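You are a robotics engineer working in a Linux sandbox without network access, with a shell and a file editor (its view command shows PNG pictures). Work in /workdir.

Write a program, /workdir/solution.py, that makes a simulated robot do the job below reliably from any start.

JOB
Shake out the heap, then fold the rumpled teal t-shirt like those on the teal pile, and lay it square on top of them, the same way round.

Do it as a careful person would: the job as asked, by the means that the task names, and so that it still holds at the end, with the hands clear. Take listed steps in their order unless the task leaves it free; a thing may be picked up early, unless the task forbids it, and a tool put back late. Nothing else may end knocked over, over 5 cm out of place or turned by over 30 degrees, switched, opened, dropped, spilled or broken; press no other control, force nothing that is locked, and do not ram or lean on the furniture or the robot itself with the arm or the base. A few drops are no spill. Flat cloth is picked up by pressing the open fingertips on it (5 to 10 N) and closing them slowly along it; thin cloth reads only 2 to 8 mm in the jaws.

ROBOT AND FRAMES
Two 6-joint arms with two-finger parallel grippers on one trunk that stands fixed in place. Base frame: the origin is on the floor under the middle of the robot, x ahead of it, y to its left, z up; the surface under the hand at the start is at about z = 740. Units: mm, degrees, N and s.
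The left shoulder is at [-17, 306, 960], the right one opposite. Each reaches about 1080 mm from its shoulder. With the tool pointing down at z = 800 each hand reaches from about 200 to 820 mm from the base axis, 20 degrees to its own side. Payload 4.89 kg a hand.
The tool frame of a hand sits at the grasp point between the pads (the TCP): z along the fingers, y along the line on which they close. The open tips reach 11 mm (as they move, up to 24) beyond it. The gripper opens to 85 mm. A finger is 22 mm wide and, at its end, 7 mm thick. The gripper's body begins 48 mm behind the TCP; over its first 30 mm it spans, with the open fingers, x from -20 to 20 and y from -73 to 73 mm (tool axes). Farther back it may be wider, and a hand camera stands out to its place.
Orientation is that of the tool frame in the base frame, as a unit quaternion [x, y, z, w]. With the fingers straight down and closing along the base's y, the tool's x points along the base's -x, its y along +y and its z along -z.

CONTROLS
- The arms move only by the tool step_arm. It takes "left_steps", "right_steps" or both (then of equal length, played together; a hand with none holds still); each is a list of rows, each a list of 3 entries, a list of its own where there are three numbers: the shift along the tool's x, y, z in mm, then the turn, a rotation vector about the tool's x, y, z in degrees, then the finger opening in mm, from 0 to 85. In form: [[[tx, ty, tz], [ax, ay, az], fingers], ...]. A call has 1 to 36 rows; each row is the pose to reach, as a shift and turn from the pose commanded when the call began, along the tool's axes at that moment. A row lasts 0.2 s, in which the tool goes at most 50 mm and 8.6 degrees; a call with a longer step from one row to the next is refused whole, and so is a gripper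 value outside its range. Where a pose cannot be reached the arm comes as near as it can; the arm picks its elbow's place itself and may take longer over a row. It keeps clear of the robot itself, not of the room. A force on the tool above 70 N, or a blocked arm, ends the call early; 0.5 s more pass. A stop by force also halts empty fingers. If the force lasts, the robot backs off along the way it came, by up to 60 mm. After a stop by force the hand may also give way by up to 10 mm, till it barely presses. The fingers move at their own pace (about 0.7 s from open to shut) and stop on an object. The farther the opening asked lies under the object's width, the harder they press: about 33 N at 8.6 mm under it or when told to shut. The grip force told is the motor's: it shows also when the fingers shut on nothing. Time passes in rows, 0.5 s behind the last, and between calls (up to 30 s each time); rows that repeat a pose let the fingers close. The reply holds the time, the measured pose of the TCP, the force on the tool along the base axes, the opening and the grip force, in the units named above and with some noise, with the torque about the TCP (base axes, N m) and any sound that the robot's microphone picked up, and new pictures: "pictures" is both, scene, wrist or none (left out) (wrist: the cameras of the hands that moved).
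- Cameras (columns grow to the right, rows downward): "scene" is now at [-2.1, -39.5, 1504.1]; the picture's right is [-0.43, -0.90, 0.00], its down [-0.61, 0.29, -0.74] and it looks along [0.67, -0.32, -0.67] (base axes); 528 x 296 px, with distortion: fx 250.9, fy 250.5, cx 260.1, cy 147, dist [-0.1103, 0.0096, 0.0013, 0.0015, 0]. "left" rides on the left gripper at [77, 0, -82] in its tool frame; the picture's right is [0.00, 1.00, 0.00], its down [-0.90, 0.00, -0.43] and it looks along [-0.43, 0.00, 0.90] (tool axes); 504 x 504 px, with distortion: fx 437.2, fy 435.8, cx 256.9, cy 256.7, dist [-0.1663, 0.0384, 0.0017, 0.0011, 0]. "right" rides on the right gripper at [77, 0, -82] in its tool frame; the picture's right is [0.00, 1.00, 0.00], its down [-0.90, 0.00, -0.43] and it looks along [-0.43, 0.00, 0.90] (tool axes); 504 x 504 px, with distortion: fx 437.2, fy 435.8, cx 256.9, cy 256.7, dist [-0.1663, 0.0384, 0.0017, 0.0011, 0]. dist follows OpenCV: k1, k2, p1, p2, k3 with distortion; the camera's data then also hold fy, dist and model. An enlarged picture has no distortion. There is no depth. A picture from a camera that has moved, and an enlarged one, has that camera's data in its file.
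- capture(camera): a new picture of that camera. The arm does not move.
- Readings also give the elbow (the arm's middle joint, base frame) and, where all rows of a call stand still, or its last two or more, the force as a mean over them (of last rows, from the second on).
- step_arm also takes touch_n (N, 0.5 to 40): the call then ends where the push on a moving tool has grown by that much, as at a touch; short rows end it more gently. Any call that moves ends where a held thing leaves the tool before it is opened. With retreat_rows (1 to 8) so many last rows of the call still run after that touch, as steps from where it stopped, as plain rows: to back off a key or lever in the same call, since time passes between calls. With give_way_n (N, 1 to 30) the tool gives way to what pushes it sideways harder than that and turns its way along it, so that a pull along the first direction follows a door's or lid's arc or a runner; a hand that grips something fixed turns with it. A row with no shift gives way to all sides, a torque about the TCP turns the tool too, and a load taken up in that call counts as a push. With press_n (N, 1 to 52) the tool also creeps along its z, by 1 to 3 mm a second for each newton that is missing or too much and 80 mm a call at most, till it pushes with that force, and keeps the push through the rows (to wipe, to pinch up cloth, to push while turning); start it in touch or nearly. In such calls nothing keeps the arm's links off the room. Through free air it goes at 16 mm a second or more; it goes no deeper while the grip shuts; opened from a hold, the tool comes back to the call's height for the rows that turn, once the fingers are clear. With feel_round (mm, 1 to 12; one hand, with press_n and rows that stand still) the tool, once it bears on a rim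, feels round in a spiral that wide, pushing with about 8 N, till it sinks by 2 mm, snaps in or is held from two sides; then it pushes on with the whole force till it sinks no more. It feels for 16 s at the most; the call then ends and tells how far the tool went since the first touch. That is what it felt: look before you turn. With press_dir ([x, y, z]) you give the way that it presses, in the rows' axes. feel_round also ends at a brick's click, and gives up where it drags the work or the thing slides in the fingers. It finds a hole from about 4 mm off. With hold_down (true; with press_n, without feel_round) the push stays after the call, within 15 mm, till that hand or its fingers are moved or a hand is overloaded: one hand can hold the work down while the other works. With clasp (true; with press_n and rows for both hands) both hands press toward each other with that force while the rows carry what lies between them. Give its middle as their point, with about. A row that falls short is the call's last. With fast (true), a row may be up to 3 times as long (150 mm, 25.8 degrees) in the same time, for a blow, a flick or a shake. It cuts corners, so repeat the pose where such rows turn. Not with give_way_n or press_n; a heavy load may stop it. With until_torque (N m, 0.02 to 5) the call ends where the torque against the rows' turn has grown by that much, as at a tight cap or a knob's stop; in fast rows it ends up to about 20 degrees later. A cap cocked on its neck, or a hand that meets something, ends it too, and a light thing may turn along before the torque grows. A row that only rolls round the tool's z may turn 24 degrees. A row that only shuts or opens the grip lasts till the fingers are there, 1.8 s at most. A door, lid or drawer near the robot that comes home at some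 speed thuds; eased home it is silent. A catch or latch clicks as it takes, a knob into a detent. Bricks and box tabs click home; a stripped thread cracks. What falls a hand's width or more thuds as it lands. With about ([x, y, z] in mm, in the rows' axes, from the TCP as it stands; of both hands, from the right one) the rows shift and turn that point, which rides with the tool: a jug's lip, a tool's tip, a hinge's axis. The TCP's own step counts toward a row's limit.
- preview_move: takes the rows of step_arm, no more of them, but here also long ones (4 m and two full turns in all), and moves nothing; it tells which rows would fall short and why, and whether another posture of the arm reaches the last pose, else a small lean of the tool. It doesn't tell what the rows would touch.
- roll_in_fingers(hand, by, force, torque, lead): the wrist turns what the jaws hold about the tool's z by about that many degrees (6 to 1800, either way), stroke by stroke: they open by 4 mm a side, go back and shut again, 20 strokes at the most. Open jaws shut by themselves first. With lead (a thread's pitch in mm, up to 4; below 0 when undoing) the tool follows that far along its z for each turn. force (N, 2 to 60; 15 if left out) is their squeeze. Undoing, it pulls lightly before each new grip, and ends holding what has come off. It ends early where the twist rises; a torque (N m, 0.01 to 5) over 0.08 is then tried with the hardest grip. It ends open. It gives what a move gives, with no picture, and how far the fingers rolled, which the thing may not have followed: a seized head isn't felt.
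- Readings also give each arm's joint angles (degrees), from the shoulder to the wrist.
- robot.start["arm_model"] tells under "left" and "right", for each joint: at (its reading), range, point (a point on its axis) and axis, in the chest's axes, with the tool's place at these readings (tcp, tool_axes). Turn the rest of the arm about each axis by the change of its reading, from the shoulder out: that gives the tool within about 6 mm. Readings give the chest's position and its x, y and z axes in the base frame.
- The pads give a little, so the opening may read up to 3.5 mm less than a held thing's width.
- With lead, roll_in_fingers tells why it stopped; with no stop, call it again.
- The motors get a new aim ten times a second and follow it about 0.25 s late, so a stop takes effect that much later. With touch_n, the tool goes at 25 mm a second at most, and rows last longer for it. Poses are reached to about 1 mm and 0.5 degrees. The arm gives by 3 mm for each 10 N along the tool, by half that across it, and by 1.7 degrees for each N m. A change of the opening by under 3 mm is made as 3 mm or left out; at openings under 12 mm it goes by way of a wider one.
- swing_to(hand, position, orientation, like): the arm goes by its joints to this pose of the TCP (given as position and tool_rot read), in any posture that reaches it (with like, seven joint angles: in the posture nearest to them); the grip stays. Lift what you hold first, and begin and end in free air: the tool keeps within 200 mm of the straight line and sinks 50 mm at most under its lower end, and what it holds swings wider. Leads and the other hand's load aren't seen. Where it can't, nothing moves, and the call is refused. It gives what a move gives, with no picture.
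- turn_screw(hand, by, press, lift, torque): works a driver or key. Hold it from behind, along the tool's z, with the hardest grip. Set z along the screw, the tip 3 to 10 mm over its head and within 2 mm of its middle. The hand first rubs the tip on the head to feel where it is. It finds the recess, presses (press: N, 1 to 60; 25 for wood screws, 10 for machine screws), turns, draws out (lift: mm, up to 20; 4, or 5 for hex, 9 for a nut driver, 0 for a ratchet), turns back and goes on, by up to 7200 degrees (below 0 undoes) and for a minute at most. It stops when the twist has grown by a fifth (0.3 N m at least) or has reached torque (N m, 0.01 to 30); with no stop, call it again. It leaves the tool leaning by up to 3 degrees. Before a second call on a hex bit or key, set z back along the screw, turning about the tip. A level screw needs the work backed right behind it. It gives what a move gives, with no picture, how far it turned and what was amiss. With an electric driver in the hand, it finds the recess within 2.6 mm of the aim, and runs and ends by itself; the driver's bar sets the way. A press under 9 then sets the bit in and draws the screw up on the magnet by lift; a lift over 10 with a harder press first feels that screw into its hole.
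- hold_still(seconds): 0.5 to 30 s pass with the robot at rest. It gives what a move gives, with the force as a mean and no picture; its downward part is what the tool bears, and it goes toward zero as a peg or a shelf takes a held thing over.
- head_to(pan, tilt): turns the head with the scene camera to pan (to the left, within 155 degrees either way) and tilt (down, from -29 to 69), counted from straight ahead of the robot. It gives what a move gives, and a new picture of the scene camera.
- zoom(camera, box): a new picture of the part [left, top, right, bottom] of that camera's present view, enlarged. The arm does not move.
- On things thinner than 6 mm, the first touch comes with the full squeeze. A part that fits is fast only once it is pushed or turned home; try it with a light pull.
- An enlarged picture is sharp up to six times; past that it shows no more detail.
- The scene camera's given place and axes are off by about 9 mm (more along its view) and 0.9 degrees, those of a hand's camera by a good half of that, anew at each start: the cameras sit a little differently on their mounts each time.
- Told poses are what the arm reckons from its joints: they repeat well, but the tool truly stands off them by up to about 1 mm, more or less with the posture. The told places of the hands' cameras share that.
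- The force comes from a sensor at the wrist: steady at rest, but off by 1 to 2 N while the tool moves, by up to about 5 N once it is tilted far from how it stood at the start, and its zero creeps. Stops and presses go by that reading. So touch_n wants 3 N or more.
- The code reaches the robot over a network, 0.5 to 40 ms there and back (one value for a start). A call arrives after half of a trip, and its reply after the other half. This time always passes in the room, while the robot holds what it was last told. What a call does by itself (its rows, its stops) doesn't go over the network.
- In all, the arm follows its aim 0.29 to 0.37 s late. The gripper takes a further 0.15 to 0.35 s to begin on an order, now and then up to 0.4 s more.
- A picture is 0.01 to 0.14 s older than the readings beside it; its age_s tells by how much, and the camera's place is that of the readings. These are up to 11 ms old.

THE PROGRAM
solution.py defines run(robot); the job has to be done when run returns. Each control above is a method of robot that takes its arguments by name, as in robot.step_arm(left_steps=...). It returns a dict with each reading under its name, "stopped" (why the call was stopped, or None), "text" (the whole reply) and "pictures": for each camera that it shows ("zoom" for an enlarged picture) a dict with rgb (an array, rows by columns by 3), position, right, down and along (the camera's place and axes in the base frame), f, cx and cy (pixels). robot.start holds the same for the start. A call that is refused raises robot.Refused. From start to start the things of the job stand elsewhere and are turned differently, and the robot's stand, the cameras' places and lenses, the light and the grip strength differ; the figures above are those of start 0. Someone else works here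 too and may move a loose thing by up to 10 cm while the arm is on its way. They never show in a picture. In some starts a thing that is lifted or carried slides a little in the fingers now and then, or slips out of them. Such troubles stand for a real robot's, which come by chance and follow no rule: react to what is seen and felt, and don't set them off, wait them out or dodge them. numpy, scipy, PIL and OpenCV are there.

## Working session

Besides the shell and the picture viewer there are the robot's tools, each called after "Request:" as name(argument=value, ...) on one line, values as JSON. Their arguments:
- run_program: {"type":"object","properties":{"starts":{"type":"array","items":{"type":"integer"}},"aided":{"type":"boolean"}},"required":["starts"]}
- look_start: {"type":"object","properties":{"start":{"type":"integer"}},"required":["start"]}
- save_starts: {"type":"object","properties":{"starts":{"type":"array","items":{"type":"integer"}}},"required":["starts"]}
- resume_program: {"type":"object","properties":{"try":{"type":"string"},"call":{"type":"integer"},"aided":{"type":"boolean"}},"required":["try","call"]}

Start 0 reads:
t: 0.0
left_position: [473.7, -22.4, 1104.0]
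left_tool_rot: [0.0, 1.0, 0.0, 0.0]
left_ft_force: [0.0, 0.0, 0.0]
left_ft_torque: [0.0, 0.0, 0.0]
left_opening: 85.1
left_grasp_force: 0.2
left_joint angles: [34.1, 13.5, 0.0, 80.4, 94.0, 90.0, 34.1]
left_elbow: [138.1, 358.1, 1372.9]
right_position: [426.5, -463.5, 1065.9]
right_tool_rot: [0.0, 1.0, 0.0, 0.001]
right_ft_force: [0.0, 0.0, 0.0]
right_ft_torque: [0.0, 0.0, 0.0]
right_opening: 85.1
right_grasp_force: 0.1
right_joint angles: [-28.1, -20.0, 0.0, 117.5, 97.6, 90.0, -28.1]
right_elbow: [-65.0, -346.0, 1359.1]
chest position: [-0.0, -0.1, 960.0]
chest axes: [[1.0, 0.0, 0.0], [0.0, 1.0, 0.0], [0.0, 0.0, 1.0]]
head pan, tilt: [-25.3, 42.4]
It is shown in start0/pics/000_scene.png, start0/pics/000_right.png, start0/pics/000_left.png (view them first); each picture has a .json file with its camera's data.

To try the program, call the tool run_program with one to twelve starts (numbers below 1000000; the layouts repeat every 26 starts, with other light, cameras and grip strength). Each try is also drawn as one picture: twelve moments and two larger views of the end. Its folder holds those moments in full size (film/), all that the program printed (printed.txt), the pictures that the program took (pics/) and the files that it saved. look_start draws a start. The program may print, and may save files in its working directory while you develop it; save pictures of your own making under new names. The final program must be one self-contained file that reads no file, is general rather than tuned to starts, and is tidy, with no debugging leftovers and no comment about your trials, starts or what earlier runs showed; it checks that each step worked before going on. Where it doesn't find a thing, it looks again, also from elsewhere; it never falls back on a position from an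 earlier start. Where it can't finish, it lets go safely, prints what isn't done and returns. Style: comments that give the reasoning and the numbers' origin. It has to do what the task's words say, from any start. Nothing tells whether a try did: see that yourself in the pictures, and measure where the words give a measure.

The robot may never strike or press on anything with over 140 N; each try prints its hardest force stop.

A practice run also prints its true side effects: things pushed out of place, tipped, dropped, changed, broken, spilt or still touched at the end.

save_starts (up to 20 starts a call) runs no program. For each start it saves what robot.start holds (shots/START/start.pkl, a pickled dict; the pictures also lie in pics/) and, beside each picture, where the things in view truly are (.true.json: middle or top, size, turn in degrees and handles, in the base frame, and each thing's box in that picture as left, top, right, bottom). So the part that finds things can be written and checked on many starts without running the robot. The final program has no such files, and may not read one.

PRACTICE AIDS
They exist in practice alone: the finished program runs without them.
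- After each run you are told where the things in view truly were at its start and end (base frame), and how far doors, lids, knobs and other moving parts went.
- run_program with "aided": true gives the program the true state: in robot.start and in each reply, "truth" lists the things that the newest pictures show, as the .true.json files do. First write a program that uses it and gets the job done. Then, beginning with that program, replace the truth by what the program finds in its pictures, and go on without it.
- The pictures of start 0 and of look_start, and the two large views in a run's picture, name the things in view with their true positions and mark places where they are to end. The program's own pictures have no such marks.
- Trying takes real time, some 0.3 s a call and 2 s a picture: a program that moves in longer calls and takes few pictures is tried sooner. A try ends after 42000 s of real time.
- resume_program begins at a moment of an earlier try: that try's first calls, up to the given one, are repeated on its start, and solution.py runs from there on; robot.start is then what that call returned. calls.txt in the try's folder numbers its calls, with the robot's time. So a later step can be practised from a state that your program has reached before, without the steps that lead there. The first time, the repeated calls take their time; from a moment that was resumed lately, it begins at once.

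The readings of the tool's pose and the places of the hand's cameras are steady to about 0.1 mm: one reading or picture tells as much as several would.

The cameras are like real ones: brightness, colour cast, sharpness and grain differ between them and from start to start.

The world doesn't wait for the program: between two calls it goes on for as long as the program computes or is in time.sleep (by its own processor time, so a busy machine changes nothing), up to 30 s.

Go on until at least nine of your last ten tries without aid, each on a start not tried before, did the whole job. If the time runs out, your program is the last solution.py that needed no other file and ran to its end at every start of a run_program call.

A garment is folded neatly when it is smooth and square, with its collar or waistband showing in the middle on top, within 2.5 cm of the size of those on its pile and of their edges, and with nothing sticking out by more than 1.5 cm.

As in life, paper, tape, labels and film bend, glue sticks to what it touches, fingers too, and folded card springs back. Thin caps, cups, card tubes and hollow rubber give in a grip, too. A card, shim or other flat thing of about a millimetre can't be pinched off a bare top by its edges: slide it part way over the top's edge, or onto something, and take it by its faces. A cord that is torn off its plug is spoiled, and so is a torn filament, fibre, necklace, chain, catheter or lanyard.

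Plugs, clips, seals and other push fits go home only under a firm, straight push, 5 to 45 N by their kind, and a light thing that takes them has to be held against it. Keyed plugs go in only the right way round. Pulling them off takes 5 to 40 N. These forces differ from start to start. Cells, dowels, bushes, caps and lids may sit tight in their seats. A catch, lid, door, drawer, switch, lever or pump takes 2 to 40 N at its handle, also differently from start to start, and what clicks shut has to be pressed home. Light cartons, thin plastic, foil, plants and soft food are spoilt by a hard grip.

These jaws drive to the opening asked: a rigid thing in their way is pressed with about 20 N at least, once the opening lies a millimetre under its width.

```bash
cd /workdir; ls -laR . | head -50; cat start0/pics/*.json; nproc; free -g; python3 -c "import numpy, scipy, cv2, PIL; print(numpy.__version__, scipy.__version__, cv2.__version__)"; pip list 2>/dev/null
```

```text
.:
total 16
drwxr-xr-x  4 agent agent 4096 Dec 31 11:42 .
drwxr-xr-x 22 root  root  4096 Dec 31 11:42 ..
drwxr-xr-x  2 agent agent 4096 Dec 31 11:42 pics
drwxr-xr-x  3 agent agent 4096 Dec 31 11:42 start0

./pics:
total 8
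drwxr-xr-x 2 agent agent 4096 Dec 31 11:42 .
drwxr-xr-x 4 agent agent 4096 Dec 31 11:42 ..

./start0:
total 12
drwxr-xr-x 3 agent agent 4096 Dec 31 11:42 .
drwxr-xr-x 4 agent agent 4096 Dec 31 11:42 ..
drwxr-xr-x 2 agent agent 4096 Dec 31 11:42 pics

./start0/pics:
total 808
drwxr-xr-x 2 agent agent   4096 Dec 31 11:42 .
drwxr-xr-x 3 agent agent   4096 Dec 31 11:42 ..
-rw-r--r-- 1 agent agent    268 Jan  1  1970 000_left.json
-rw-r--r-- 1 agent agent 295417 Jan  1  1970 000_left.png
-rw-r--r-- 1 agent agent    272 Jan  1  1970 000_right.json
-rw-r--r-- 1 agent agent 269698 Jan  1  1970 000_right.png
-rw-r--r-- 1 agent agent    274 Jan  1  1970 000_scene.json
-rw-r--r-- 1 agent agent 233512 Jan  1  1970 000_scene.png
{"position": [397.2, -21.8, 1184.9], "right": [-0.001, 1.0, -0.0], "down": [0.9031, 0.0009, 0.4296], "along": [0.4296, 0.0004, -0.9031], "f": 437.2, "cx": 256.9, "cy": 256.7, "fy": 435.8, "dist": [-0.1663, 0.0384, 0.0017, 0.0011, 0], "model": "radial", "age_s": 0.026}{"position": [349.6, -463.6, 1148.1], "right": [-0.0017, 1.0, 0.0005], "down": [0.9027, 0.0013, 0.4302], "along": [0.4302, 0.0012, -0.9027], "f": 437.2, "cx": 256.9, "cy": 256.7, "fy": 435.8, "dist": [-0.1663, 0.0384, 0.0017, 0.0011, 0], "model": "radial", "age_s": 0.024}{"position": [-2.1, -39.5, 1504.1], "right": [-0.4266, -0.9044, 0.0], "down": [-0.6098, 0.2877, -0.7385], "along": [0.6679, -0.3151, -0.6743], "f": 250.9, "cx": 260.1, "cy": 147.0, "fy": 250.5, "dist": [-0.1103, 0.0096, 0.0013, 0.0015, 0], "model": "radial", "age_s": 0.051}2
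               total        used        free      shared  buff/cache   available
Mem:               3           0           3           0           0           3
Swap:              0           0           0
2.3.5 1.16.1 4.12.0
```

View /workdir/start0/pics/000_scene.png

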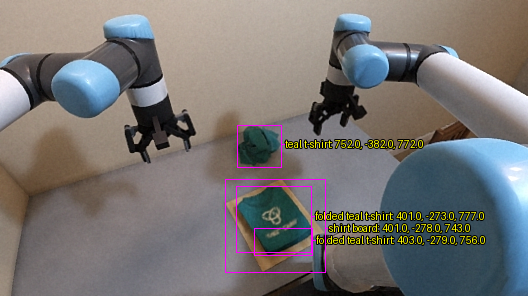

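View /workdir/start0/pics/000_right.png

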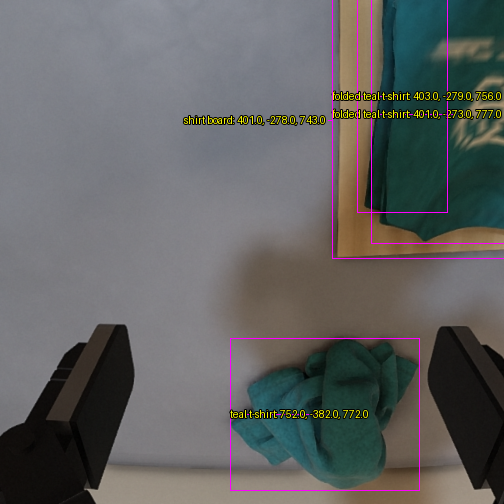

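View /workdir/start0/pics/000_left.png

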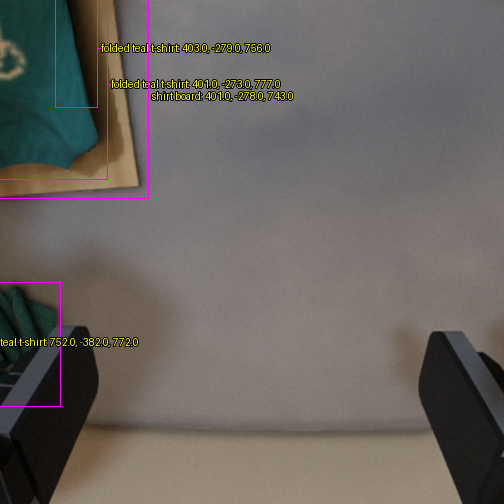

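Request:
save_starts(starts=[0,1,2,3,4,5,6,7,8,9,10,11,12,13,14,15,16,17,18,19])

```text
shots/0: start.pkl, pics/000_scene.true.json, pics/000_right.true.json, pics/000_left.true.json
shots/1: start.pkl, pics/000_scene.true.json, pics/000_right.true.json, pics/000_left.true.json
shots/2: start.pkl, pics/000_scene.true.json, pics/000_right.true.json, pics/000_left.true.json
shots/3: start.pkl, pics/000_scene.true.json, pics/000_right.true.json, pics/000_left.true.json
shots/4: start.pkl, pics/000_scene.true.json, pics/000_right.true.json, pics/000_left.true.json
shots/5: start.pkl, pics/000_scene.true.json, pics/000_right.true.json, pics/000_left.true.json
shots/6: start.pkl, pics/000_scene.true.json, pics/000_right.true.json, pics/000_left.true.json
shots/7: start.pkl, pics/000_scene.true.json, pics/000_right.true.json, pics/000_left.true.json
shots/8: start.pkl, pics/000_scene.true.json, pics/000_right.true.json, pics/000_left.true.json
shots/9: start.pkl, pics/000_scene.true.json, pics/000_right.true.json, pics/000_left.true.json
shots/10: start.pkl, pics/000_scene.true.json, pics/000_right.true.json, pics/000_left.true.json
shots/11: start.pkl, pics/000_scene.true.json, pics/000_right.true.json, pics/000_left.true.json
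shots/12: start.pkl, pics/000_scene.true.json, pics/000_right.true.json, pics/000_left.true.json
shots/13: start.pkl, pics/000_scene.true.json, pics/000_right.true.json, pics/000_left.true.json
shots/14: start.pkl, pics/000_scene.true.json, pics/000_right.true.json, pics/000_left.true.json
shots/15: start.pkl, pics/000_scene.true.json, pics/000_right.true.json, pics/000_left.true.json
shots/16: start.pkl, pics/000_scene.true.json, pics/000_right.true.json, pics/000_left.true.json
shots/17: start.pkl, pics/000_scene.true.json, pics/000_right.true.json, pics/000_left.true.json
shots/18: start.pkl, pics/000_scene.true.json, pics/000_right.true.json, pics/000_left.true.json
shots/19: start.pkl, pics/000_scene.true.json, pics/000_right.true.json, pics/000_left.true.json
```

Request:
look_start(start=1)

```text
t: 0.0
left_position: [558.6, -47.7, 1019.3]
left_tool_rot: [0.0, 1.0, 0.0, 0.0]
left_ft_force: [0.0, 0.0, 0.0]
left_ft_torque: [0.0, 0.0, 0.0]
left_opening: 85.1
left_grasp_force: 0.0
left_joint angles: [31.9, 26.1, 0.0, 75.8, 101.8, 90.0, 31.9]
left_elbow: [215.2, 315.0, 1342.1]
right_position: [434.5, -613.4, 1047.1]
right_tool_rot: [0.0, 1.0, -0.001, 0.001]
right_ft_force: [0.0, 0.0, 0.0]
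right_ft_torque: [0.0, 0.0, 0.0]
right_opening: 85.1
right_grasp_force: 0.1
right_joint angles: [-45.8, -11.2, 0.0, 114.2, 103.1, 90.0, -45.8]
right_elbow: [6.9, -356.1, 1376.9]
chest position: [0.1, -0.1, 959.9]
chest axes: [[1.0, 0.0, 0.0], [0.0, 1.0, 0.0], [0.0, 0.0, 1.0]]
head pan, tilt: [-19.9, 46.5]
pictures: runs/002_start1/pics/000_scene.png, runs/002_start1/pics/000_right.png, runs/002_start1/pics/000_left.png
```

Request:
save_starts(starts=[20,21,22,23,24,25,26,27,52])

```text
shots/20: start.pkl, pics/000_scene.true.json, pics/000_right.true.json, pics/000_left.true.json
shots/21: start.pkl, pics/000_scene.true.json, pics/000_right.true.json, pics/000_left.true.json
shots/22: start.pkl, pics/000_scene.true.json, pics/000_right.true.json, pics/000_left.true.json
shots/23: start.pkl, pics/000_scene.true.json, pics/000_right.true.json, pics/000_left.true.json
shots/24: start.pkl, pics/000_scene.true.json, pics/000_right.true.json, pics/000_left.true.json
shots/25: start.pkl, pics/000_scene.true.json, pics/000_right.true.json, pics/000_left.true.json
shots/26: start.pkl, pics/000_scene.true.json, pics/000_right.true.json, pics/000_left.true.json
shots/27: start.pkl, pics/000_scene.true.json, pics/000_right.true.json, pics/000_left.true.json
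shots/52: start.pkl, pics/000_scene.true.json, pics/000_right.true.json, pics/000_left.true.json
```

```bash
cd /workdir; ls shots/0 shots/0/pics; cat shots/0/pics/000_scene.true.json; python3 -c "
import pickle
d=pickle.load(open('shots/0/start.pkl','rb'))
for k,v in d.items():
    if k!='pictures': print(k,':',v)
print({k:list(v.keys()) for k,v in d['pictures'].items()})
"
```

```text
shots/0:
pics
start.pkl

shots/0/pics:
000_left.json
000_left.png
000_left.true.json
000_right.json
000_right.png
000_right.true.json
000_scene.json
000_scene.png
000_scene.true.json
{"time_s": 0.0, "things": [{"name": "teal t-shirt", "centre": [752.0, -382.0, 772.0], "corners": [[845.0, -438.0, 742.0], [693.0, -275.0, 743.0], [658.0, -320.0, 744.0], [786.0, -505.0, 748.0]], "top_z": 851.0, "own_corners": [[673.0, -377.0, 741.0], [746.0, -378.0, 741.0], [789.0, -486.0, 741.0], [707.0, -299.0, 741.0]], "lies_open": 0.2, "neck": [833.0, -415.0, 745.0], "box": [237, 125, 281, 167]}, {"name": "folded teal t-shirt", "centre": [401.0, -273.0, 777.0], "size": [189.0, 229.0, 21.0], "yaw": -85.0, "tilt": 0, "foot_top_z": [767.0, 788.0], "box": [236, 186, 311, 252]}, {"name": "folded teal t-shirt", "centre": [403.0, -279.0, 756.0], "size": [189.0, 229.0, 21.0], "yaw": -88.0, "tilt": 0, "foot_top_z": [744.0, 768.0], "box": [254, 228, 312, 255]}, {"name": "shirt board", "centre": [401.0, -278.0, 743.0], "size": [240.0, 280.0, 6.0], "yaw": -87.0, "tilt": 0, "foot_top_z": [740.0, 746.0], "box": [225, 179, 325, 272]}]}stopped : None
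text : t: 0.0
left_position: [473.7, -22.4, 1104.0]
left_tool_rot: [0.0, 1.0, 0.0, 0.0]
left_ft_force: [0.0, 0.0, 0.0]
left_ft_torque: [0.0, 0.0, 0.0]
left_opening: 85.1
left_grasp_force: 0.2
left_joint angles: [34.1, 13.5, 0.0, 80.4, 94.0, 90.0, 34.1]
left_elbow: [138.1, 358.1, 1372.9]
right_position: [426.5, -463.5, 1065.9]
right_tool_rot: [0.0, 1.0, 0.0, 0.001]
right_ft_force: [0.0, 0.0, 0.0]
right_ft_torque: [0.0, 0.0, 0.0]
right_opening: 85.1
right_grasp_force: 0.1
right_joint angles: [-28.1, -20.0, 0.0, 117.5, 97.6, 90.0, -28.1]
right_elbow: [-65.0, -346.0, 1359.1]
chest position: [-0.0, -0.1, 960.0]
chest axes: [[1.0, 0.0, 0.0], [0.0, 1.0, 0.0], [0.0, 0.0, 1.0]]
head pan, tilt: [-25.3, 42.4]
t : 0.0
left_position : [473.7, -22.4, 1104.0]
left_tool_rot : [0.0, 1.0, 0.0, 0.0]
left_ft_force : [0.0, 0.0, 0.0]
left_ft_torque : [0.0, 0.0, 0.0]
left_opening : 85.1
left_grasp_force : 0.2
left_joint angles : [34.1, 13.5, 0.0, 80.4, 94.0, 90.0, 34.1]
left_elbow : [138.1, 358.1, 1372.9]
right_position : [426.5, -463.5, 1065.9]
right_tool_rot : [0.0, 1.0, 0.0, 0.001]
right_ft_force : [0.0, 0.0, 0.0]
right_ft_torque : [0.0, 0.0, 0.0]
right_opening : 85.1
right_grasp_force : 0.1
right_joint angles : [-28.1, -20.0, 0.0, 117.5, 97.6, 90.0, -28.1]
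right_elbow : [-65.0, -346.0, 1359.1]
chest position : [-0.0, -0.1, 960.0]
chest axes : [[1.0, 0.0, 0.0], [0.0, 1.0, 0.0], [0.0, 0.0, 1.0]]
head pan, tilt : [-25.3, 42.4]
arm_model : {'left': {'at': [34.12, 13.55, 0.0, 80.43, 93.98, 89.99, 34.12], 'range': [[-170.0, 170.0], [-95.0, 112.0], [0.0, 0.0], [2.0, 164.0], [-66.0, 273.0], [-170.0, 170.0], [-175.0, 175.0]], 'point': [[60.0, 420.0, 0.0], [-17.4, 305.8, 0.0], [-17.4, 305.8, 0.0], [138.5, 358.4, 413.2], [462.2, 139.0, 386.0], [391.0, 33.9, 386.0], [473.8, -22.3, 286.0]], 'axis': [[0.0, 0.0, -1.0], [0.561, 0.8278, 0.0], [0.0, 0.0, 0.0], [0.561, 0.8278, 0.0], [-0.561, -0.8278, 0.0], [0.8278, -0.561, 0.0001], [0.0, 0.0002, 1.0]], 'slides': [False, False, False, False, False, False, False], 'tcp': [473.8, -22.3, 144.0], 'tool_axes': [[-1.0, 0.0001, 0.0], [0.0001, 1.0, -0.0002], [0.0, -0.0002, -1.0]]}, 'right': {'at': [-28.09, -19.95, 0.0, 117.52, 97.61, 89.96, -28.12], 'range': [[-170.0, 170.0], [-95.0, 112.0], [0.0, 0.0], [2.0, 164.0], [-66.0, 273.0], [-170.0, 170.0], [-175.0, 175.0]], 'point': [[60.0, -420.0, 0.0], [125.0, -298.3, 0.0], [125.0, -298.3, 0.0], [-64.6, -345.5, 399.5], [278.2, -528.5, 347.9], [338.0, -416.5, 347.9], [426.3, -463.6, 247.9]], 'axis': [[0.0, 0.0, 1.0], [0.4709, 0.8822, 0.0], [0.0, 0.0, 0.0], [0.4709, 0.8822, 0.0], [-0.4709, -0.8822, 0.0], [-0.8822, 0.4709, -0.0007], [0.001, 0.0003, -1.0]], 'slides': [False, False, False, False, False, False, False], 'tcp': [426.4, -463.5, 105.9], 'tool_axes': [[-1.0, -0.0005, -0.001], [-0.0005, 1.0, 0.0003], [0.001, 0.0003, -1.0]]}}
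{'scene': ['position', 'right', 'down', 'along', 'f', 'cx', 'cy', 'fy', 'dist', 'model', 'age_s', 'rgb'], 'right': ['position', 'right', 'down', 'along', 'f', 'cx', 'cy', 'fy', 'dist', 'model', 'age_s', 'rgb'], 'left': ['position', 'right', 'down', 'along', 'f', 'cx', 'cy', 'fy', 'dist', 'model', 'age_s', 'rgb']}
```

```bash
cd /workdir; mkdir -p dev view; cat > dev/mont.py <<'E'
import pickle,cv2,numpy as np,json
ims=[]
for s in list(range(28))+[52]:
    d=pickle.load(open(f'shots/{s}/start.pkl','rb'))
    im=d['pictures']['scene']['rgb'][:,:,::-1].copy()
    cv2.putText(im,str(s),(5,20),0,0.7,(0,255,255),2)
    ims.append(im)
    T={}
    for c in ('scene','left','right'):
        for t in json.load(open(f'shots/{s}/pics/000_{c}.true.json'))['things']:
            T[t['name']+str(t['centre'])]=t
    print(s,d['head pan, tilt'],d['left_position'],d['right_position'],d['chest position'],d['pictures']['scene']['position'])
    for t in T.values():
        print('    ',t['name'],t['centre'],t.get('size'),t.get('yaw'),t.get('top_z'),t.get('lies_open'))
while len(ims)%15: ims.append(ims[0]*0)
for k in range(0,len(ims),15):
    cv2.imwrite(f'view/m{k}.png',np.vstack([np.hstack(ims[k+i*3:k+i*3+3]) for i in range(5)]))
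E
python3 dev/mont.py
```

```text
0 [-25.3, 42.4] [473.7, -22.4, 1104.0] [426.5, -463.5, 1065.9] [-0.0, -0.1, 960.0] [  -2.1  -39.5 1504.1]
     teal t-shirt [752.0, -382.0, 772.0] None None 851.0 0.2
     folded teal t-shirt [401.0, -273.0, 777.0] [189.0, 229.0, 21.0] -85.0 None None
     folded teal t-shirt [403.0, -279.0, 756.0] [189.0, 229.0, 21.0] -88.0 None None
     shirt board [401.0, -278.0, 743.0] [240.0, 280.0, 6.0] -87.0 None None
1 [-19.9, 46.5] [558.6, -47.7, 1019.3] [434.5, -613.4, 1047.1] [0.1, -0.1, 959.9] [  -2.4  -30.2 1497.6]
     teal t-shirt [669.0, -367.0, 772.0] None None 851.0 0.21
     folded teal t-shirt [423.0, -274.0, 777.0] [189.0, 229.0, 21.0] -110.0 None None
     folded teal t-shirt [418.0, -279.0, 756.0] [189.0, 229.0, 21.0] -113.0 None None
     shirt board [420.0, -278.0, 743.0] [240.0, 280.0, 6.0] -111.0 None None
2 [-33.0, 44.7] [559.0, -44.2, 1041.2] [443.6, -478.6, 1083.8] [-0.0, -0.2, 960.0] [ -10.   -49.4 1500.5]
     teal t-shirt [672.0, -384.0, 772.0] None None 851.0 0.21
     folded teal t-shirt [413.0, -309.0, 777.0] [189.0, 229.0, 21.0] -83.0 None None
     folded teal t-shirt [415.0, -313.0, 756.0] [189.0, 229.0, 21.0] -86.0 None None
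     shirt board [412.0, -314.0, 743.0] [240.0, 280.0, 6.0] -85.0 None None
3 [-30.6, 43.5] [471.0, -54.0, 1112.3] [482.5, -554.9, 1016.6] [-0.0, 0.0, 960.0] [  -7.1  -46.7 1502.3]
     teal t-shirt [696.0, -459.0, 772.0] None None 851.0 0.21
     folded teal t-shirt [427.0, -343.0, 777.0] [189.0, 229.0, 21.0] -87.0 None None
     folded teal t-shirt [428.0, -350.0, 756.0] [189.0, 229.0, 21.0] -90.0 None None
     shirt board [426.0, -348.0, 743.0] [240.0, 280.0, 6.0] -88.0 None None
4 [-31.3, 42.5] [559.5, -29.0, 1079.2] [404.0, -472.3, 1040.4] [-0.1, -0.1, 960.0] [  -6.8  -48.1 1504. ]
     teal t-shirt [746.0, -452.0, 772.0] None None 851.0 0.21
     folded teal t-shirt [397.0, -330.0, 777.0] [189.0, 229.0, 21.0] -90.0 None None
     folded teal t-shirt [396.0, -340.0, 756.0] [189.0, 229.0, 21.0] -93.0 None None
     shirt board [396.0, -335.0, 743.0] [240.0, 280.0, 6.0] -92.0 None None
5 [-31.2, 46.5] [381.4, -69.8, 1109.9] [372.7, -549.9, 1052.9] [-0.2, -0.0, 960.0] [  -9.9  -46.  1497.7]
     teal t-shirt [709.0, -354.0, 772.0] None None 851.0 0.2
     folded teal t-shirt [417.0, -354.0, 777.0] [189.0, 229.0, 21.0] -100.0 None None
     folded teal t-shirt [414.0, -366.0, 756.0] [189.0, 229.0, 21.0] -103.0 None None
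     shirt board [415.0, -358.0, 743.0] [240.0, 280.0, 6.0] -101.0 None None
6 [-21.0, 42.5] [559.9, -18.0, 1022.2] [498.2, -608.2, 1074.0] [0.1, 0.0, 960.1] [ 5.0000e-01 -3.3200e+01  1.5041e+03]
     teal t-shirt [724.0, -357.0, 772.0] None None 851.0 0.21
     folded teal t-shirt [417.0, -271.0, 777.0] [189.0, 229.0, 21.0] -68.0 None None
     folded teal t-shirt [420.0, -278.0, 756.0] [189.0, 229.0, 21.0] -71.0 None None
     shirt board [418.0, -276.0, 743.0] [240.0, 280.0, 6.0] -70.0 None None
7 [-33.2, 42.6] [557.8, -57.5, 1053.9] [363.7, -478.2, 1037.2] [0.1, 0.0, 959.7] [  -8.5  -50.8 1503.9]
     teal t-shirt [651.0, -469.0, 772.0] None None 851.0 0.21
     folded teal t-shirt [372.0, -327.0, 777.0] [189.0, 229.0, 21.0] -96.0 None None
     folded teal t-shirt [370.0, -341.0, 756.0] [189.0, 229.0, 21.0] -99.0 None None
     shirt board [370.0, -332.0, 743.0] [240.0, 280.0, 6.0] -97.0 None None
8 [-24.2, 41.9] [560.0, -17.8, 1069.0] [389.8, -447.7, 1046.8] [0.1, -0.3, 960.1] [-1.000e+00 -3.820e+01  1.505e+03]
     teal t-shirt [732.0, -418.0, 772.0] None None 851.0 0.21
     folded teal t-shirt [403.0, -367.0, 777.0] [189.0, 229.0, 21.0] -104.0 None None
     folded teal t-shirt [399.0, -377.0, 756.0] [189.0, 229.0, 21.0] -107.0 None None
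     shirt board [401.0, -372.0, 743.0] [240.0, 280.0, 6.0] -105.0 None None
9 [-24.8, 42.2] [560.5, -6.5, 1024.7] [449.9, -485.9, 1067.5] [0.0, -0.0, 960.2] [  -1.7  -39.  1504.4]
     teal t-shirt [751.0, -403.0, 772.0] None None 851.0 0.21
     folded teal t-shirt [412.0, -303.0, 777.0] [189.0, 229.0, 21.0] -98.0 None None
     folded teal t-shirt [410.0, -317.0, 756.0] [189.0, 229.0, 21.0] -100.0 None None
     shirt board [411.0, -308.0, 743.0] [240.0, 280.0, 6.0] -99.0 None None
10 [-22.0, 41.6] [468.8, -76.0, 1023.9] [402.6, -452.8, 1102.6] [0.0, 0.0, 960.1] [   2.   -35.7 1504.1]
     teal t-shirt [761.0, -390.0, 772.0] None None 851.0 0.21
     folded teal t-shirt [431.0, -284.0, 777.0] [189.0, 229.0, 21.0] -84.0 None None
     folded teal t-shirt [433.0, -289.0, 756.0] [189.0, 229.0, 21.0] -87.0 None None
     shirt board [431.0, -289.0, 743.0] [240.0, 280.0, 6.0] -86.0 None None
11 [-25.8, 42.4] [469.5, -66.5, 1101.6] [431.9, -471.3, 1050.6] [-0.1, 0.2, 960.0] [  -2.5  -40.3 1504.2]
     teal t-shirt [732.0, -434.0, 772.0] None None 851.0 0.21
     folded teal t-shirt [436.0, -293.0, 777.0] [189.0, 229.0, 21.0] -84.0 None None
     folded teal t-shirt [438.0, -298.0, 756.0] [189.0, 229.0, 21.0] -87.0 None None
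     shirt board [435.0, -298.0, 743.0] [240.0, 280.0, 6.0] -86.0 None None
12 [-27.3, 42.2] [470.8, -54.9, 1112.1] [495.5, -519.0, 1026.7] [0.1, 0.0, 960.0] [  -3.5  -42.7 1504.4]
     teal t-shirt [734.0, -442.0, 772.0] None None 851.0 0.21
     folded teal t-shirt [405.0, -360.0, 777.0] [189.0, 229.0, 21.0] -112.0 None None
     folded teal t-shirt [399.0, -364.0, 756.0] [189.0, 229.0, 21.0] -114.0 None None
     shirt board [402.0, -365.0, 743.0] [240.0, 280.0, 6.0] -113.0 None None
13 [-25.2, 42.8] [560.6, -18.1, 1061.3] [451.3, -475.7, 1037.5] [0.2, 0.2, 960.1] [  -2.3  -39.3 1503.6]
     teal t-shirt [710.0, -346.0, 772.0] None None 851.0 0.21
     folded teal t-shirt [458.0, -242.0, 777.0] [189.0, 229.0, 21.0] -88.0 None None
     folded teal t-shirt [457.0, -250.0, 756.0] [189.0, 229.0, 21.0] -91.0 None None
     shirt board [456.0, -247.0, 743.0] [240.0, 280.0, 6.0] -89.0 None None
14 [-28.6, 43.5] [380.7, -76.1, 1091.2] [429.7, -451.6, 1074.3] [0.1, -0.0, 960.2] [  -5.4  -44.  1502.4]
     teal t-shirt [653.0, -448.0, 772.0] None None 851.0 0.2
     folded teal t-shirt [397.0, -297.0, 777.0] [189.0, 229.0, 21.0] -83.0 None None
     folded teal t-shirt [399.0, -301.0, 756.0] [189.0, 229.0, 21.0] -85.0 None None
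     shirt board [396.0, -302.0, 743.0] [240.0, 280.0, 6.0] -84.0 None None
15 [-28.4, 41.5] [471.7, -50.6, 1112.6] [434.9, -500.9, 1044.5] [0.1, -0.0, 960.1] [  -3.8  -44.4 1505.5]
     teal t-shirt [754.0, -437.0, 772.0] None None 851.0 0.2
     folded teal t-shirt [401.0, -288.0, 777.0] [189.0, 229.0, 21.0] -86.0 None None
     folded teal t-shirt [403.0, -294.0, 756.0] [189.0, 229.0, 21.0] -89.0 None None
     shirt board [400.0, -293.0, 743.0] [240.0, 280.0, 6.0] -88.0 None None
16 [-32.0, 42.2] [465.0, -93.4, 1043.1] [518.2, -572.9, 1087.6] [0.1, -0.1, 960.0] [  -7.2  -49.3 1504.4]
     teal t-shirt [700.0, -474.0, 772.0] None None 851.0 0.21
     folded teal t-shirt [406.0, -270.0, 777.0] [189.0, 229.0, 21.0] -85.0 None None
     folded teal t-shirt [408.0, -276.0, 756.0] [189.0, 229.0, 21.0] -88.0 None None
     shirt board [405.0, -275.0, 743.0] [240.0, 280.0, 6.0] -86.0 None None
17 [-28.6, 43.3] [471.4, -53.5, 1112.1] [403.1, -575.1, 1080.2] [0.1, -0.2, 960.0] [  -5.3  -44.  1502.7]
     teal t-shirt [651.0, -451.0, 772.0] None None 851.0 0.21
     folded teal t-shirt [387.0, -320.0, 777.0] [189.0, 229.0, 21.0] -104.0 None None
     folded teal t-shirt [383.0, -330.0, 756.0] [189.0, 229.0, 21.0] -106.0 None None
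     shirt board [384.0, -325.0, 743.0] [240.0, 280.0, 6.0] -105.0 None None
18 [-20.9, 42.1] [557.4, -55.7, 1066.9] [345.8, -532.3, 1009.8] [-0.2, 0.2, 960.1] [ 9.0000e-01 -3.3100e+01  1.5047e+03]
     teal t-shirt [739.0, -353.0, 772.0] None None 851.0 0.21
     folded teal t-shirt [401.0, -341.0, 777.0] [189.0, 229.0, 21.0] -105.0 None None
     folded teal t-shirt [397.0, -349.0, 756.0] [189.0, 229.0, 21.0] -108.0 None None
     shirt board [399.0, -345.0, 743.0] [240.0, 280.0, 6.0] -107.0 None None
19 [-32.2, 42.8] [560.7, -0.8, 1074.1] [370.0, -504.1, 1069.7] [-0.0, -0.0, 960.0] [  -7.8  -49.3 1503.5]
     teal t-shirt [683.0, -470.0, 772.0] None None 851.0 0.21
     folded teal t-shirt [413.0, -359.0, 777.0] [189.0, 229.0, 21.0] -95.0 None None
     folded teal t-shirt [411.0, -373.0, 756.0] [189.0, 229.0, 21.0] -98.0 None None
     shirt board [411.0, -364.0, 743.0] [240.0, 280.0, 6.0] -97.0 None None
20 [-32.9, 43.4] [383.2, -62.0, 1106.9] [450.9, -487.1, 1045.4] [-0.0, 0.1, 960.0] [  -8.7  -49.9 1502.4]
     teal t-shirt [685.0, -469.0, 772.0] None None 851.0 0.2
     folded teal t-shirt [425.0, -297.0, 777.0] [189.0, 229.0, 21.0] -105.0 None None
     folded teal t-shirt [421.0, -306.0, 756.0] [189.0, 229.0, 21.0] -108.0 None None
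     shirt board [422.0, -302.0, 743.0] [240.0, 280.0, 6.0] -106.0 None None
21 [-24.7, 43.7] [554.7, -78.0, 1021.3] [400.6, -597.7, 1054.1] [-0.1, -0.1, 960.0] [  -2.8  -38.3 1502.1]
     teal t-shirt [694.0, -348.0, 772.0] None None 851.0 0.2
     folded teal t-shirt [411.0, -257.0, 777.0] [189.0, 229.0, 21.0] -73.0 None None
     folded teal t-shirt [413.0, -261.0, 756.0] [189.0, 229.0, 21.0] -75.0 None None
     shirt board [411.0, -262.0, 743.0] [240.0, 280.0, 6.0] -74.0 None None
22 [-31.1, 44.8] [468.2, -76.0, 1031.2] [394.9, -494.3, 1066.8] [0.0, -0.1, 960.2] [  -8.4  -46.7 1500.3]
     teal t-shirt [745.0, -386.0, 772.0] None None 851.0 0.2
     folded teal t-shirt [419.0, -339.0, 777.0] [189.0, 229.0, 21.0] -72.0 None None
     folded teal t-shirt [421.0, -344.0, 756.0] [189.0, 229.0, 21.0] -74.0 None None
     shirt board [419.0, -344.0, 743.0] [240.0, 280.0, 6.0] -73.0 None None
23 [-29.9, 42.4] [560.1, -21.1, 1069.6] [473.3, -574.6, 1037.9] [-0.2, -0.1, 960.2] [  -5.6  -46.3 1504.2]
     teal t-shirt [725.0, -441.0, 772.0] None None 851.0 0.21
     folded teal t-shirt [429.0, -313.0, 777.0] [189.0, 229.0, 21.0] -94.0 None None
     folded teal t-shirt [427.0, -325.0, 756.0] [189.0, 229.0, 21.0] -97.0 None None
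     shirt board [427.0, -318.0, 743.0] [240.0, 280.0, 6.0] -95.0 None None
24 [-27.0, 43.4] [466.9, -84.1, 1051.5] [409.6, -434.3, 1095.3] [0.0, 0.0, 959.9] [  -4.1  -41.6 1502.5]
     teal t-shirt [688.0, -357.0, 772.0] None None 851.0 0.2
     folded teal t-shirt [419.0, -280.0, 777.0] [189.0, 229.0, 21.0] -102.0 None None
     folded teal t-shirt [415.0, -292.0, 756.0] [189.0, 229.0, 21.0] -104.0 None None
     shirt board [416.0, -285.0, 743.0] [240.0, 280.0, 6.0] -103.0 None None
25 [-30.1, 42.4] [471.7, -49.7, 1112.4] [436.7, -537.1, 1010.6] [-0.0, 0.2, 960.0] [  -5.7  -46.5 1504.2]
     teal t-shirt [670.0, -466.0, 772.0] None None 851.0 0.2
     folded teal t-shirt [393.0, -358.0, 777.0] [189.0, 229.0, 21.0] -73.0 None None
     folded teal t-shirt [395.0, -361.0, 756.0] [189.0, 229.0, 21.0] -76.0 None None
     shirt board [393.0, -363.0, 743.0] [240.0, 280.0, 6.0] -75.0 None None
26 [-22.8, 42.7] [466.4, -86.3, 1009.0] [364.3, -425.0, 1100.5] [-0.0, -0.0, 959.9] [-7.0000e-01 -3.5900e+01  1.5036e+03]
     teal t-shirt [752.0, -382.0, 772.0] None None 851.0 0.2
     folded teal t-shirt [401.0, -273.0, 777.0] [189.0, 229.0, 21.0] -85.0 None None
     folded teal t-shirt [403.0, -279.0, 756.0] [189.0, 229.0, 21.0] -88.0 None None
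     shirt board [401.0, -278.0, 743.0] [240.0, 280.0, 6.0] -87.0 None None
27 [-22.9, 44.0] [560.3, -16.4, 1083.9] [404.1, -493.9, 1070.6] [0.1, 0.0, 959.9] [  -1.9  -35.5 1501.7]
     teal t-shirt [669.0, -367.0, 772.0] None None 851.0 0.21
     folded teal t-shirt [423.0, -274.0, 777.0] [189.0, 229.0, 21.0] -110.0 None None
     folded teal t-shirt [418.0, -279.0, 756.0] [189.0, 229.0, 21.0] -113.0 None None
     shirt board [420.0, -278.0, 743.0] [240.0, 280.0, 6.0] -111.0 None None
52 [-30.6, 44.3] [473.6, -16.2, 1106.4] [412.7, -458.9, 1047.0] [0.0, -0.0, 959.9] [  -7.6  -46.3 1501.1]
     teal t-shirt [752.0, -382.0, 772.0] None None 851.0 0.2
     folded teal t-shirt [401.0, -273.0, 777.0] [189.0, 229.0, 21.0] -85.0 None None
     folded teal t-shirt [403.0, -279.0, 756.0] [189.0, 229.0, 21.0] -88.0 None None
     shirt board [401.0, -278.0, 743.0] [240.0, 280.0, 6.0] -87.0 None None
```

View /workdir/view/m0.png

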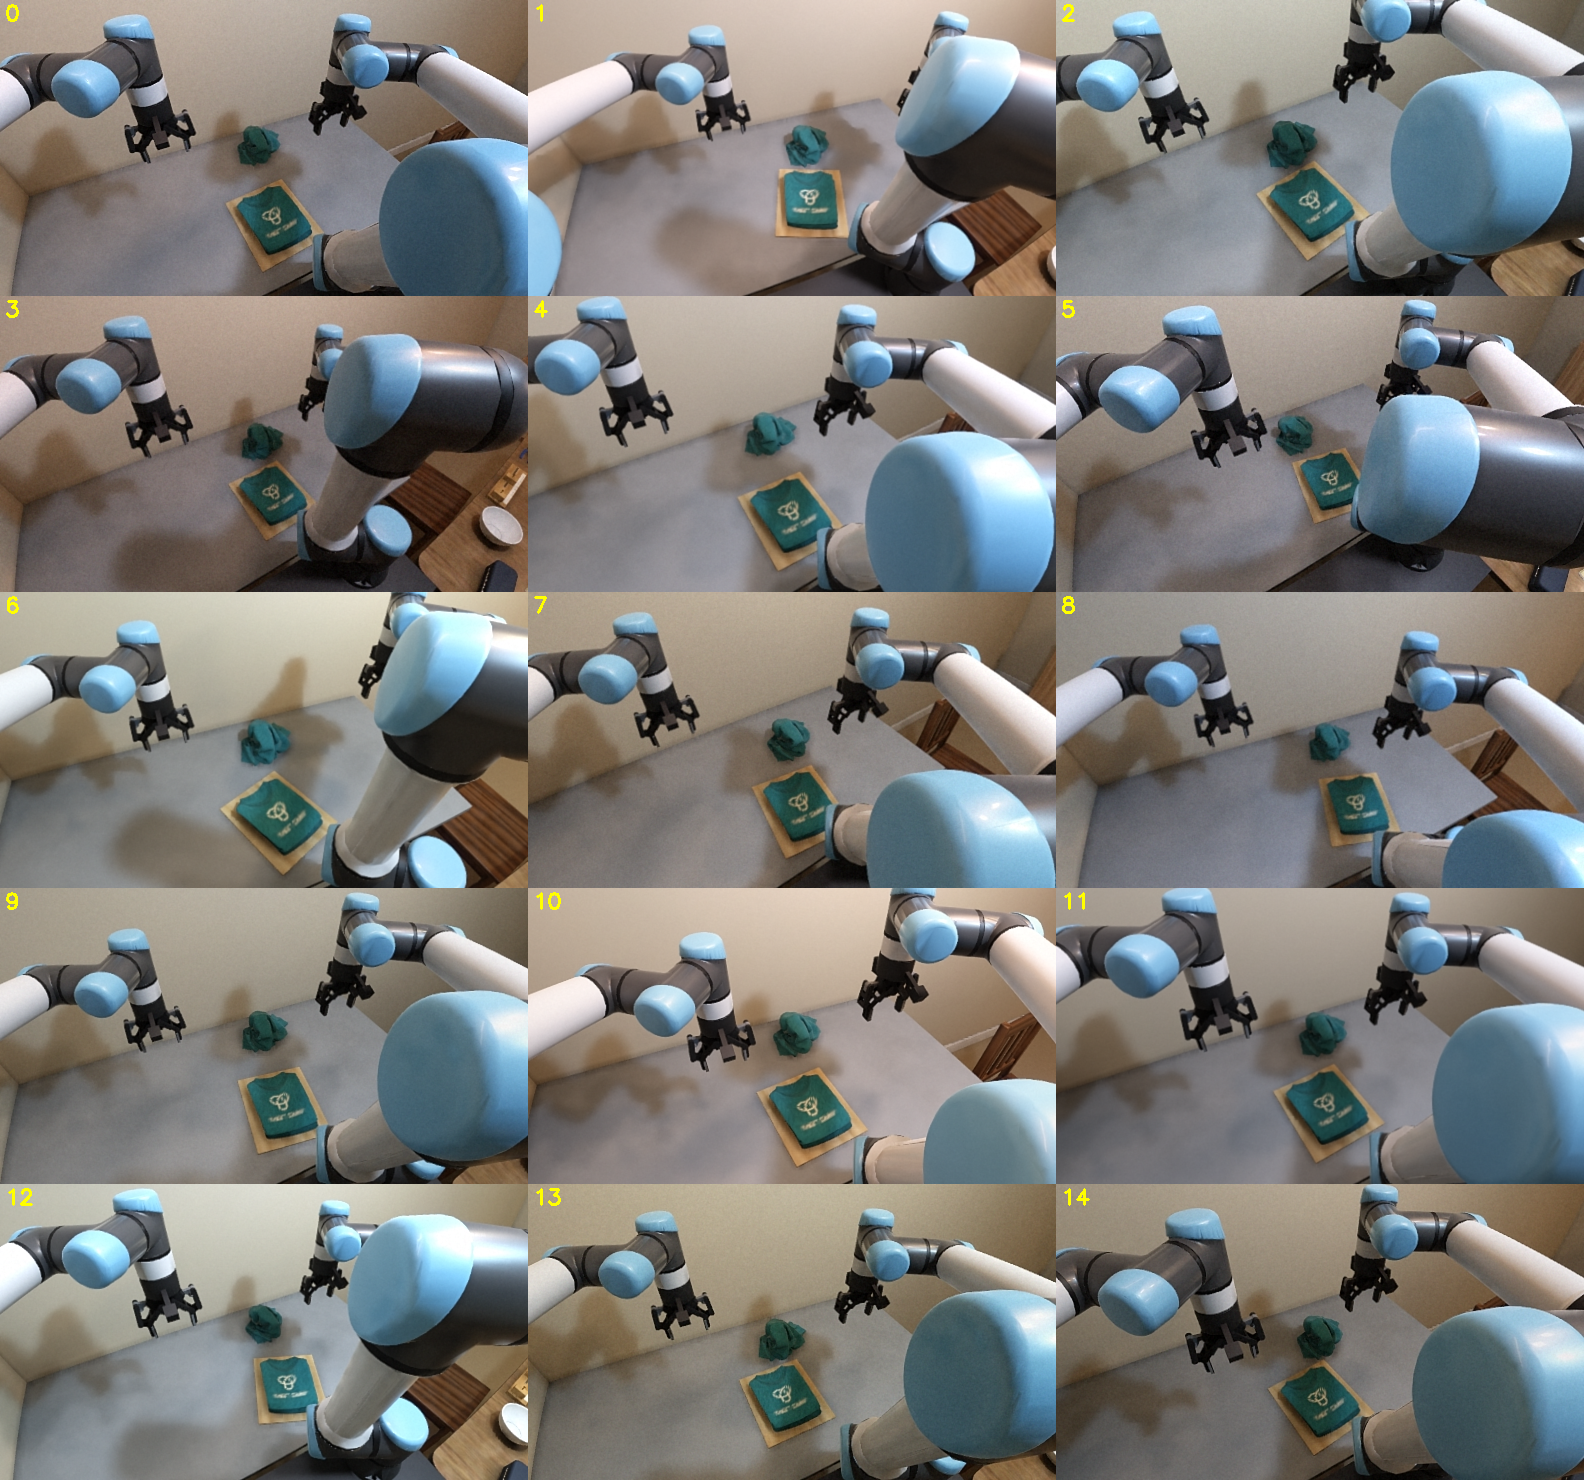

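```bash
cd /workdir; python3 - <<'E'
import json,numpy as np
for s in range(26):
    t=[t for t in json.load(open(f'shots/{s}/pics/000_scene.true.json'))['things'] if t['name']=='teal t-shirt'][0]
    c=np.array(t['centre']);oc=np.array(t['own_corners'])-c;n=np.array(t['neck'])-c
    a=np.arctan2(n[1],n[0]);R=np.array([[np.cos(a),np.sin(a)],[-np.sin(a),np.cos(a)]])
    print(s,round(np.degrees(a)),np.round(np.linalg.norm(n[:2])),np.round(oc[:,:2]@R.T).tolist())
E
```

```text
0 -22 87.0 [[-75.0, -25.0], [-7.0, 1.0], [74.0, -82.0], [-73.0, 60.0]]
1 -15 87.0 [[-75.0, -25.0], [-8.0, 2.0], [73.0, -82.0], [-74.0, 60.0]]
2 -26 87.0 [[-75.0, -27.0], [-8.0, 1.0], [74.0, -82.0], [-74.0, 58.0]]
3 -37 86.0 [[-76.0, -24.0], [-8.0, 2.0], [73.0, -82.0], [-73.0, 60.0]]
4 -38 87.0 [[-75.0, -24.0], [-7.0, 2.0], [73.0, -82.0], [-73.0, 61.0]]
5 1 87.0 [[-75.0, -26.0], [-7.0, 1.0], [74.0, -82.0], [-74.0, 59.0]]
6 -27 86.0 [[-76.0, -25.0], [-8.0, 2.0], [73.0, -82.0], [-73.0, 60.0]]
7 -13 86.0 [[-76.0, -24.0], [-8.0, 2.0], [72.0, -82.0], [-73.0, 60.0]]
8 -26 87.0 [[-76.0, -25.0], [-8.0, 2.0], [73.0, -82.0], [-74.0, 60.0]]
9 -31 87.0 [[-75.0, -25.0], [-7.0, 2.0], [74.0, -82.0], [-73.0, 60.0]]
10 -13 86.0 [[-75.0, -24.0], [-8.0, 2.0], [73.0, -82.0], [-73.0, 61.0]]
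11 -24 87.0 [[-75.0, -25.0], [-7.0, 1.0], [74.0, -82.0], [-73.0, 60.0]]
12 -2 87.0 [[-75.0, -27.0], [-8.0, 1.0], [74.0, -82.0], [-74.0, 58.0]]
13 -32 87.0 [[-75.0, -25.0], [-7.0, 2.0], [75.0, -82.0], [-73.0, 59.0]]
14 -19 87.0 [[-76.0, -26.0], [-8.0, 1.0], [74.0, -82.0], [-74.0, 60.0]]
15 -25 87.0 [[-75.0, -26.0], [-7.0, 1.0], [75.0, -82.0], [-73.0, 59.0]]
16 -7 87.0 [[-76.0, -25.0], [-8.0, 2.0], [73.0, -82.0], [-74.0, 61.0]]
17 -22 87.0 [[-75.0, -25.0], [-7.0, 1.0], [74.0, -82.0], [-74.0, 60.0]]
18 -39 87.0 [[-75.0, -25.0], [-7.0, 2.0], [74.0, -82.0], [-72.0, 61.0]]
19 -1 87.0 [[-75.0, -26.0], [-7.0, 1.0], [75.0, -82.0], [-74.0, 59.0]]
20 -33 87.0 [[-75.0, -26.0], [-8.0, 1.0], [74.0, -82.0], [-74.0, 59.0]]
21 -33 87.0 [[-75.0, -26.0], [-8.0, 1.0], [73.0, -82.0], [-74.0, 59.0]]
22 -35 87.0 [[-75.0, -26.0], [-7.0, 1.0], [75.0, -82.0], [-74.0, 59.0]]
23 -2 87.0 [[-75.0, -27.0], [-8.0, 1.0], [74.0, -82.0], [-74.0, 58.0]]
24 -9 87.0 [[-75.0, -26.0], [-7.0, 1.0], [74.0, -82.0], [-74.0, 59.0]]
25 -25 86.0 [[-76.0, -24.0], [-8.0, 2.0], [73.0, -83.0], [-73.0, 61.0]]
```

```bash
cd /workdir; cat > dev/base.py <<'E'
import numpy as np, cv2
from scipy.spatial.transform import Rotation as Rot, Slerp

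HANDS = ('left', 'right')

def down(yaw=0.0):
    return Rot.from_euler('z', yaw, degrees=True) * Rot.from_quat([0, 1, 0, 0])

class Arms:
    def __init__(s, robot):
        s.robot = robot
        s.last = robot.start
        s.pos = {h: np.array(robot.start[h + '_position'], float) for h in HANDS}
        s.rot = {h: Rot.from_quat(robot.start[h + '_tool_rot']) for h in HANDS}
        s.jaw = {h: float(min(85, max(0, robot.start[h + '_opening']))) for h in HANDS}
        for h in HANDS:
            if s.jaw[h] < 12: s.jaw[h] = 0.0

    def sync(s, h):
        s.pos[h] = np.array(s.last[h + '_position'], float)
        s.rot[h] = Rot.from_quat(s.last[h + '_tool_rot'])

    def play(s, tracks, pictures=None, **kw):
        """tracks: hand -> list of (pos, rot, jaw) in base frame"""
        n = len(next(iter(tracks.values())))
        for i in range(0, n, 36):
            args = {}
            for h, tr in tracks.items():
                inv = s.rot[h].inv()
                args[h + '_steps'] = [[inv.apply(p - s.pos[h]).tolist(), (inv * r).as_rotvec(degrees=True).tolist(), float(j)] for p, r, j in tr[i:i + 36]]
            if pictures and i + 36 >= n: args['pictures'] = pictures
            s.last = s.robot.step_arm(**args, **kw)
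            for h, tr in tracks.items():
                s.pos[h], s.rot[h], s.jaw[h] = tr[i:i + 36][-1]
                s.pos[h] = np.array(s.pos[h], float)
                err = np.linalg.norm(s.pos[h] - s.last[h + '_position'])
                if s.last['stopped'] or err > 4 or 'press_n' in kw:
                    if not s.last['stopped'] and 'press_n' not in kw: print('short', h, s.pos[h].round(), s.last[h + '_position'])
                    s.sync(h)
            if s.last['stopped']:
                print('stopped:', s.last['stopped'])
                break
        return s.last

    def go(s, goals, step=45.0, **kw):
        """goals: hand -> list of waypoints (pos, rot or None, jaw or None)"""
        goals = {h: (g if isinstance(g, list) else [g]) for h, g in goals.items()}
        cur = {h: (s.pos[h], s.rot[h], s.jaw[h]) for h in goals}
        tracks = {h: [] for h in goals}
        for k in range(len(next(iter(goals.values())))):
            nxt = {}
            n = 1
            for h in goals:
                p, r, j = (tuple(goals[h][k]) + (None, None))[:3]
                p = cur[h][0] if p is None else np.array(p, float)
                r = cur[h][1] if r is None else r
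                j = cur[h][2] if j is None else j
                nxt[h] = (p, r, j)
                n = max(n, int(np.ceil(np.linalg.norm(p - cur[h][0]) / step)), int(np.ceil(np.degrees((cur[h][1].inv() * r).magnitude()) / (8.0*min(1,step/30)))))
            for h in goals:
                rv = (cur[h][1].inv() * nxt[h][1]).as_rotvec()
                for i in range(1, n + 1):
                    t = i / n
                    tracks[h].append((cur[h][0] * (1 - t) + nxt[h][0] * t, cur[h][1] * Rot.from_rotvec(rv * t), nxt[h][2]))
            cur = nxt
        return s.play(tracks, **kw)

def save(name, obj):
    import pickle
    pickle.dump(obj, open(name + '.pkl', 'wb'))
E
cat > dev/e1.py <<'E'
def run(robot):
    import time
    A = Arms(robot)
    t0=time.time()
    r=A.go({'left': ([350, 600, 1100], down(0)), 'right': ([480, -280, 1130], down(0))}, pictures='both')
    print(r['text'], r.keys())
    r=A.go({'right': ([700, -380, 1050], down(0))}, pictures='wrist')
    r=A.go({'right': ([350, -700, 1100], down(0))})
    r=robot.head_to(pan=0,tilt=55)
    print(r['text'])
    r=robot.zoom(camera='scene',box=[130,70,400,222])
    print({k:v for k,v in r['pictures']['zoom'].items() if k!='rgb'}, r['pictures']['zoom']['rgb'].shape)
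    r=robot.head_to(pan=-30,tilt=50)
    r=robot.zoom(camera='scene',box=[200,80,330,250])
    print({k:v for k,v in r['pictures']['zoom'].items() if k!='rgb'}, r['pictures']['zoom']['rgb'].shape)
    r=robot.head_to(pan=30,tilt=50)
    r=robot.head_to(pan=0,tilt=69)
    r=robot.head_to(pan=0,tilt=20)
    print(r['text'])
    print(time.time()-t0)
E
cat dev/base.py dev/e1.py > solution.py
```

```text
(no output)
```

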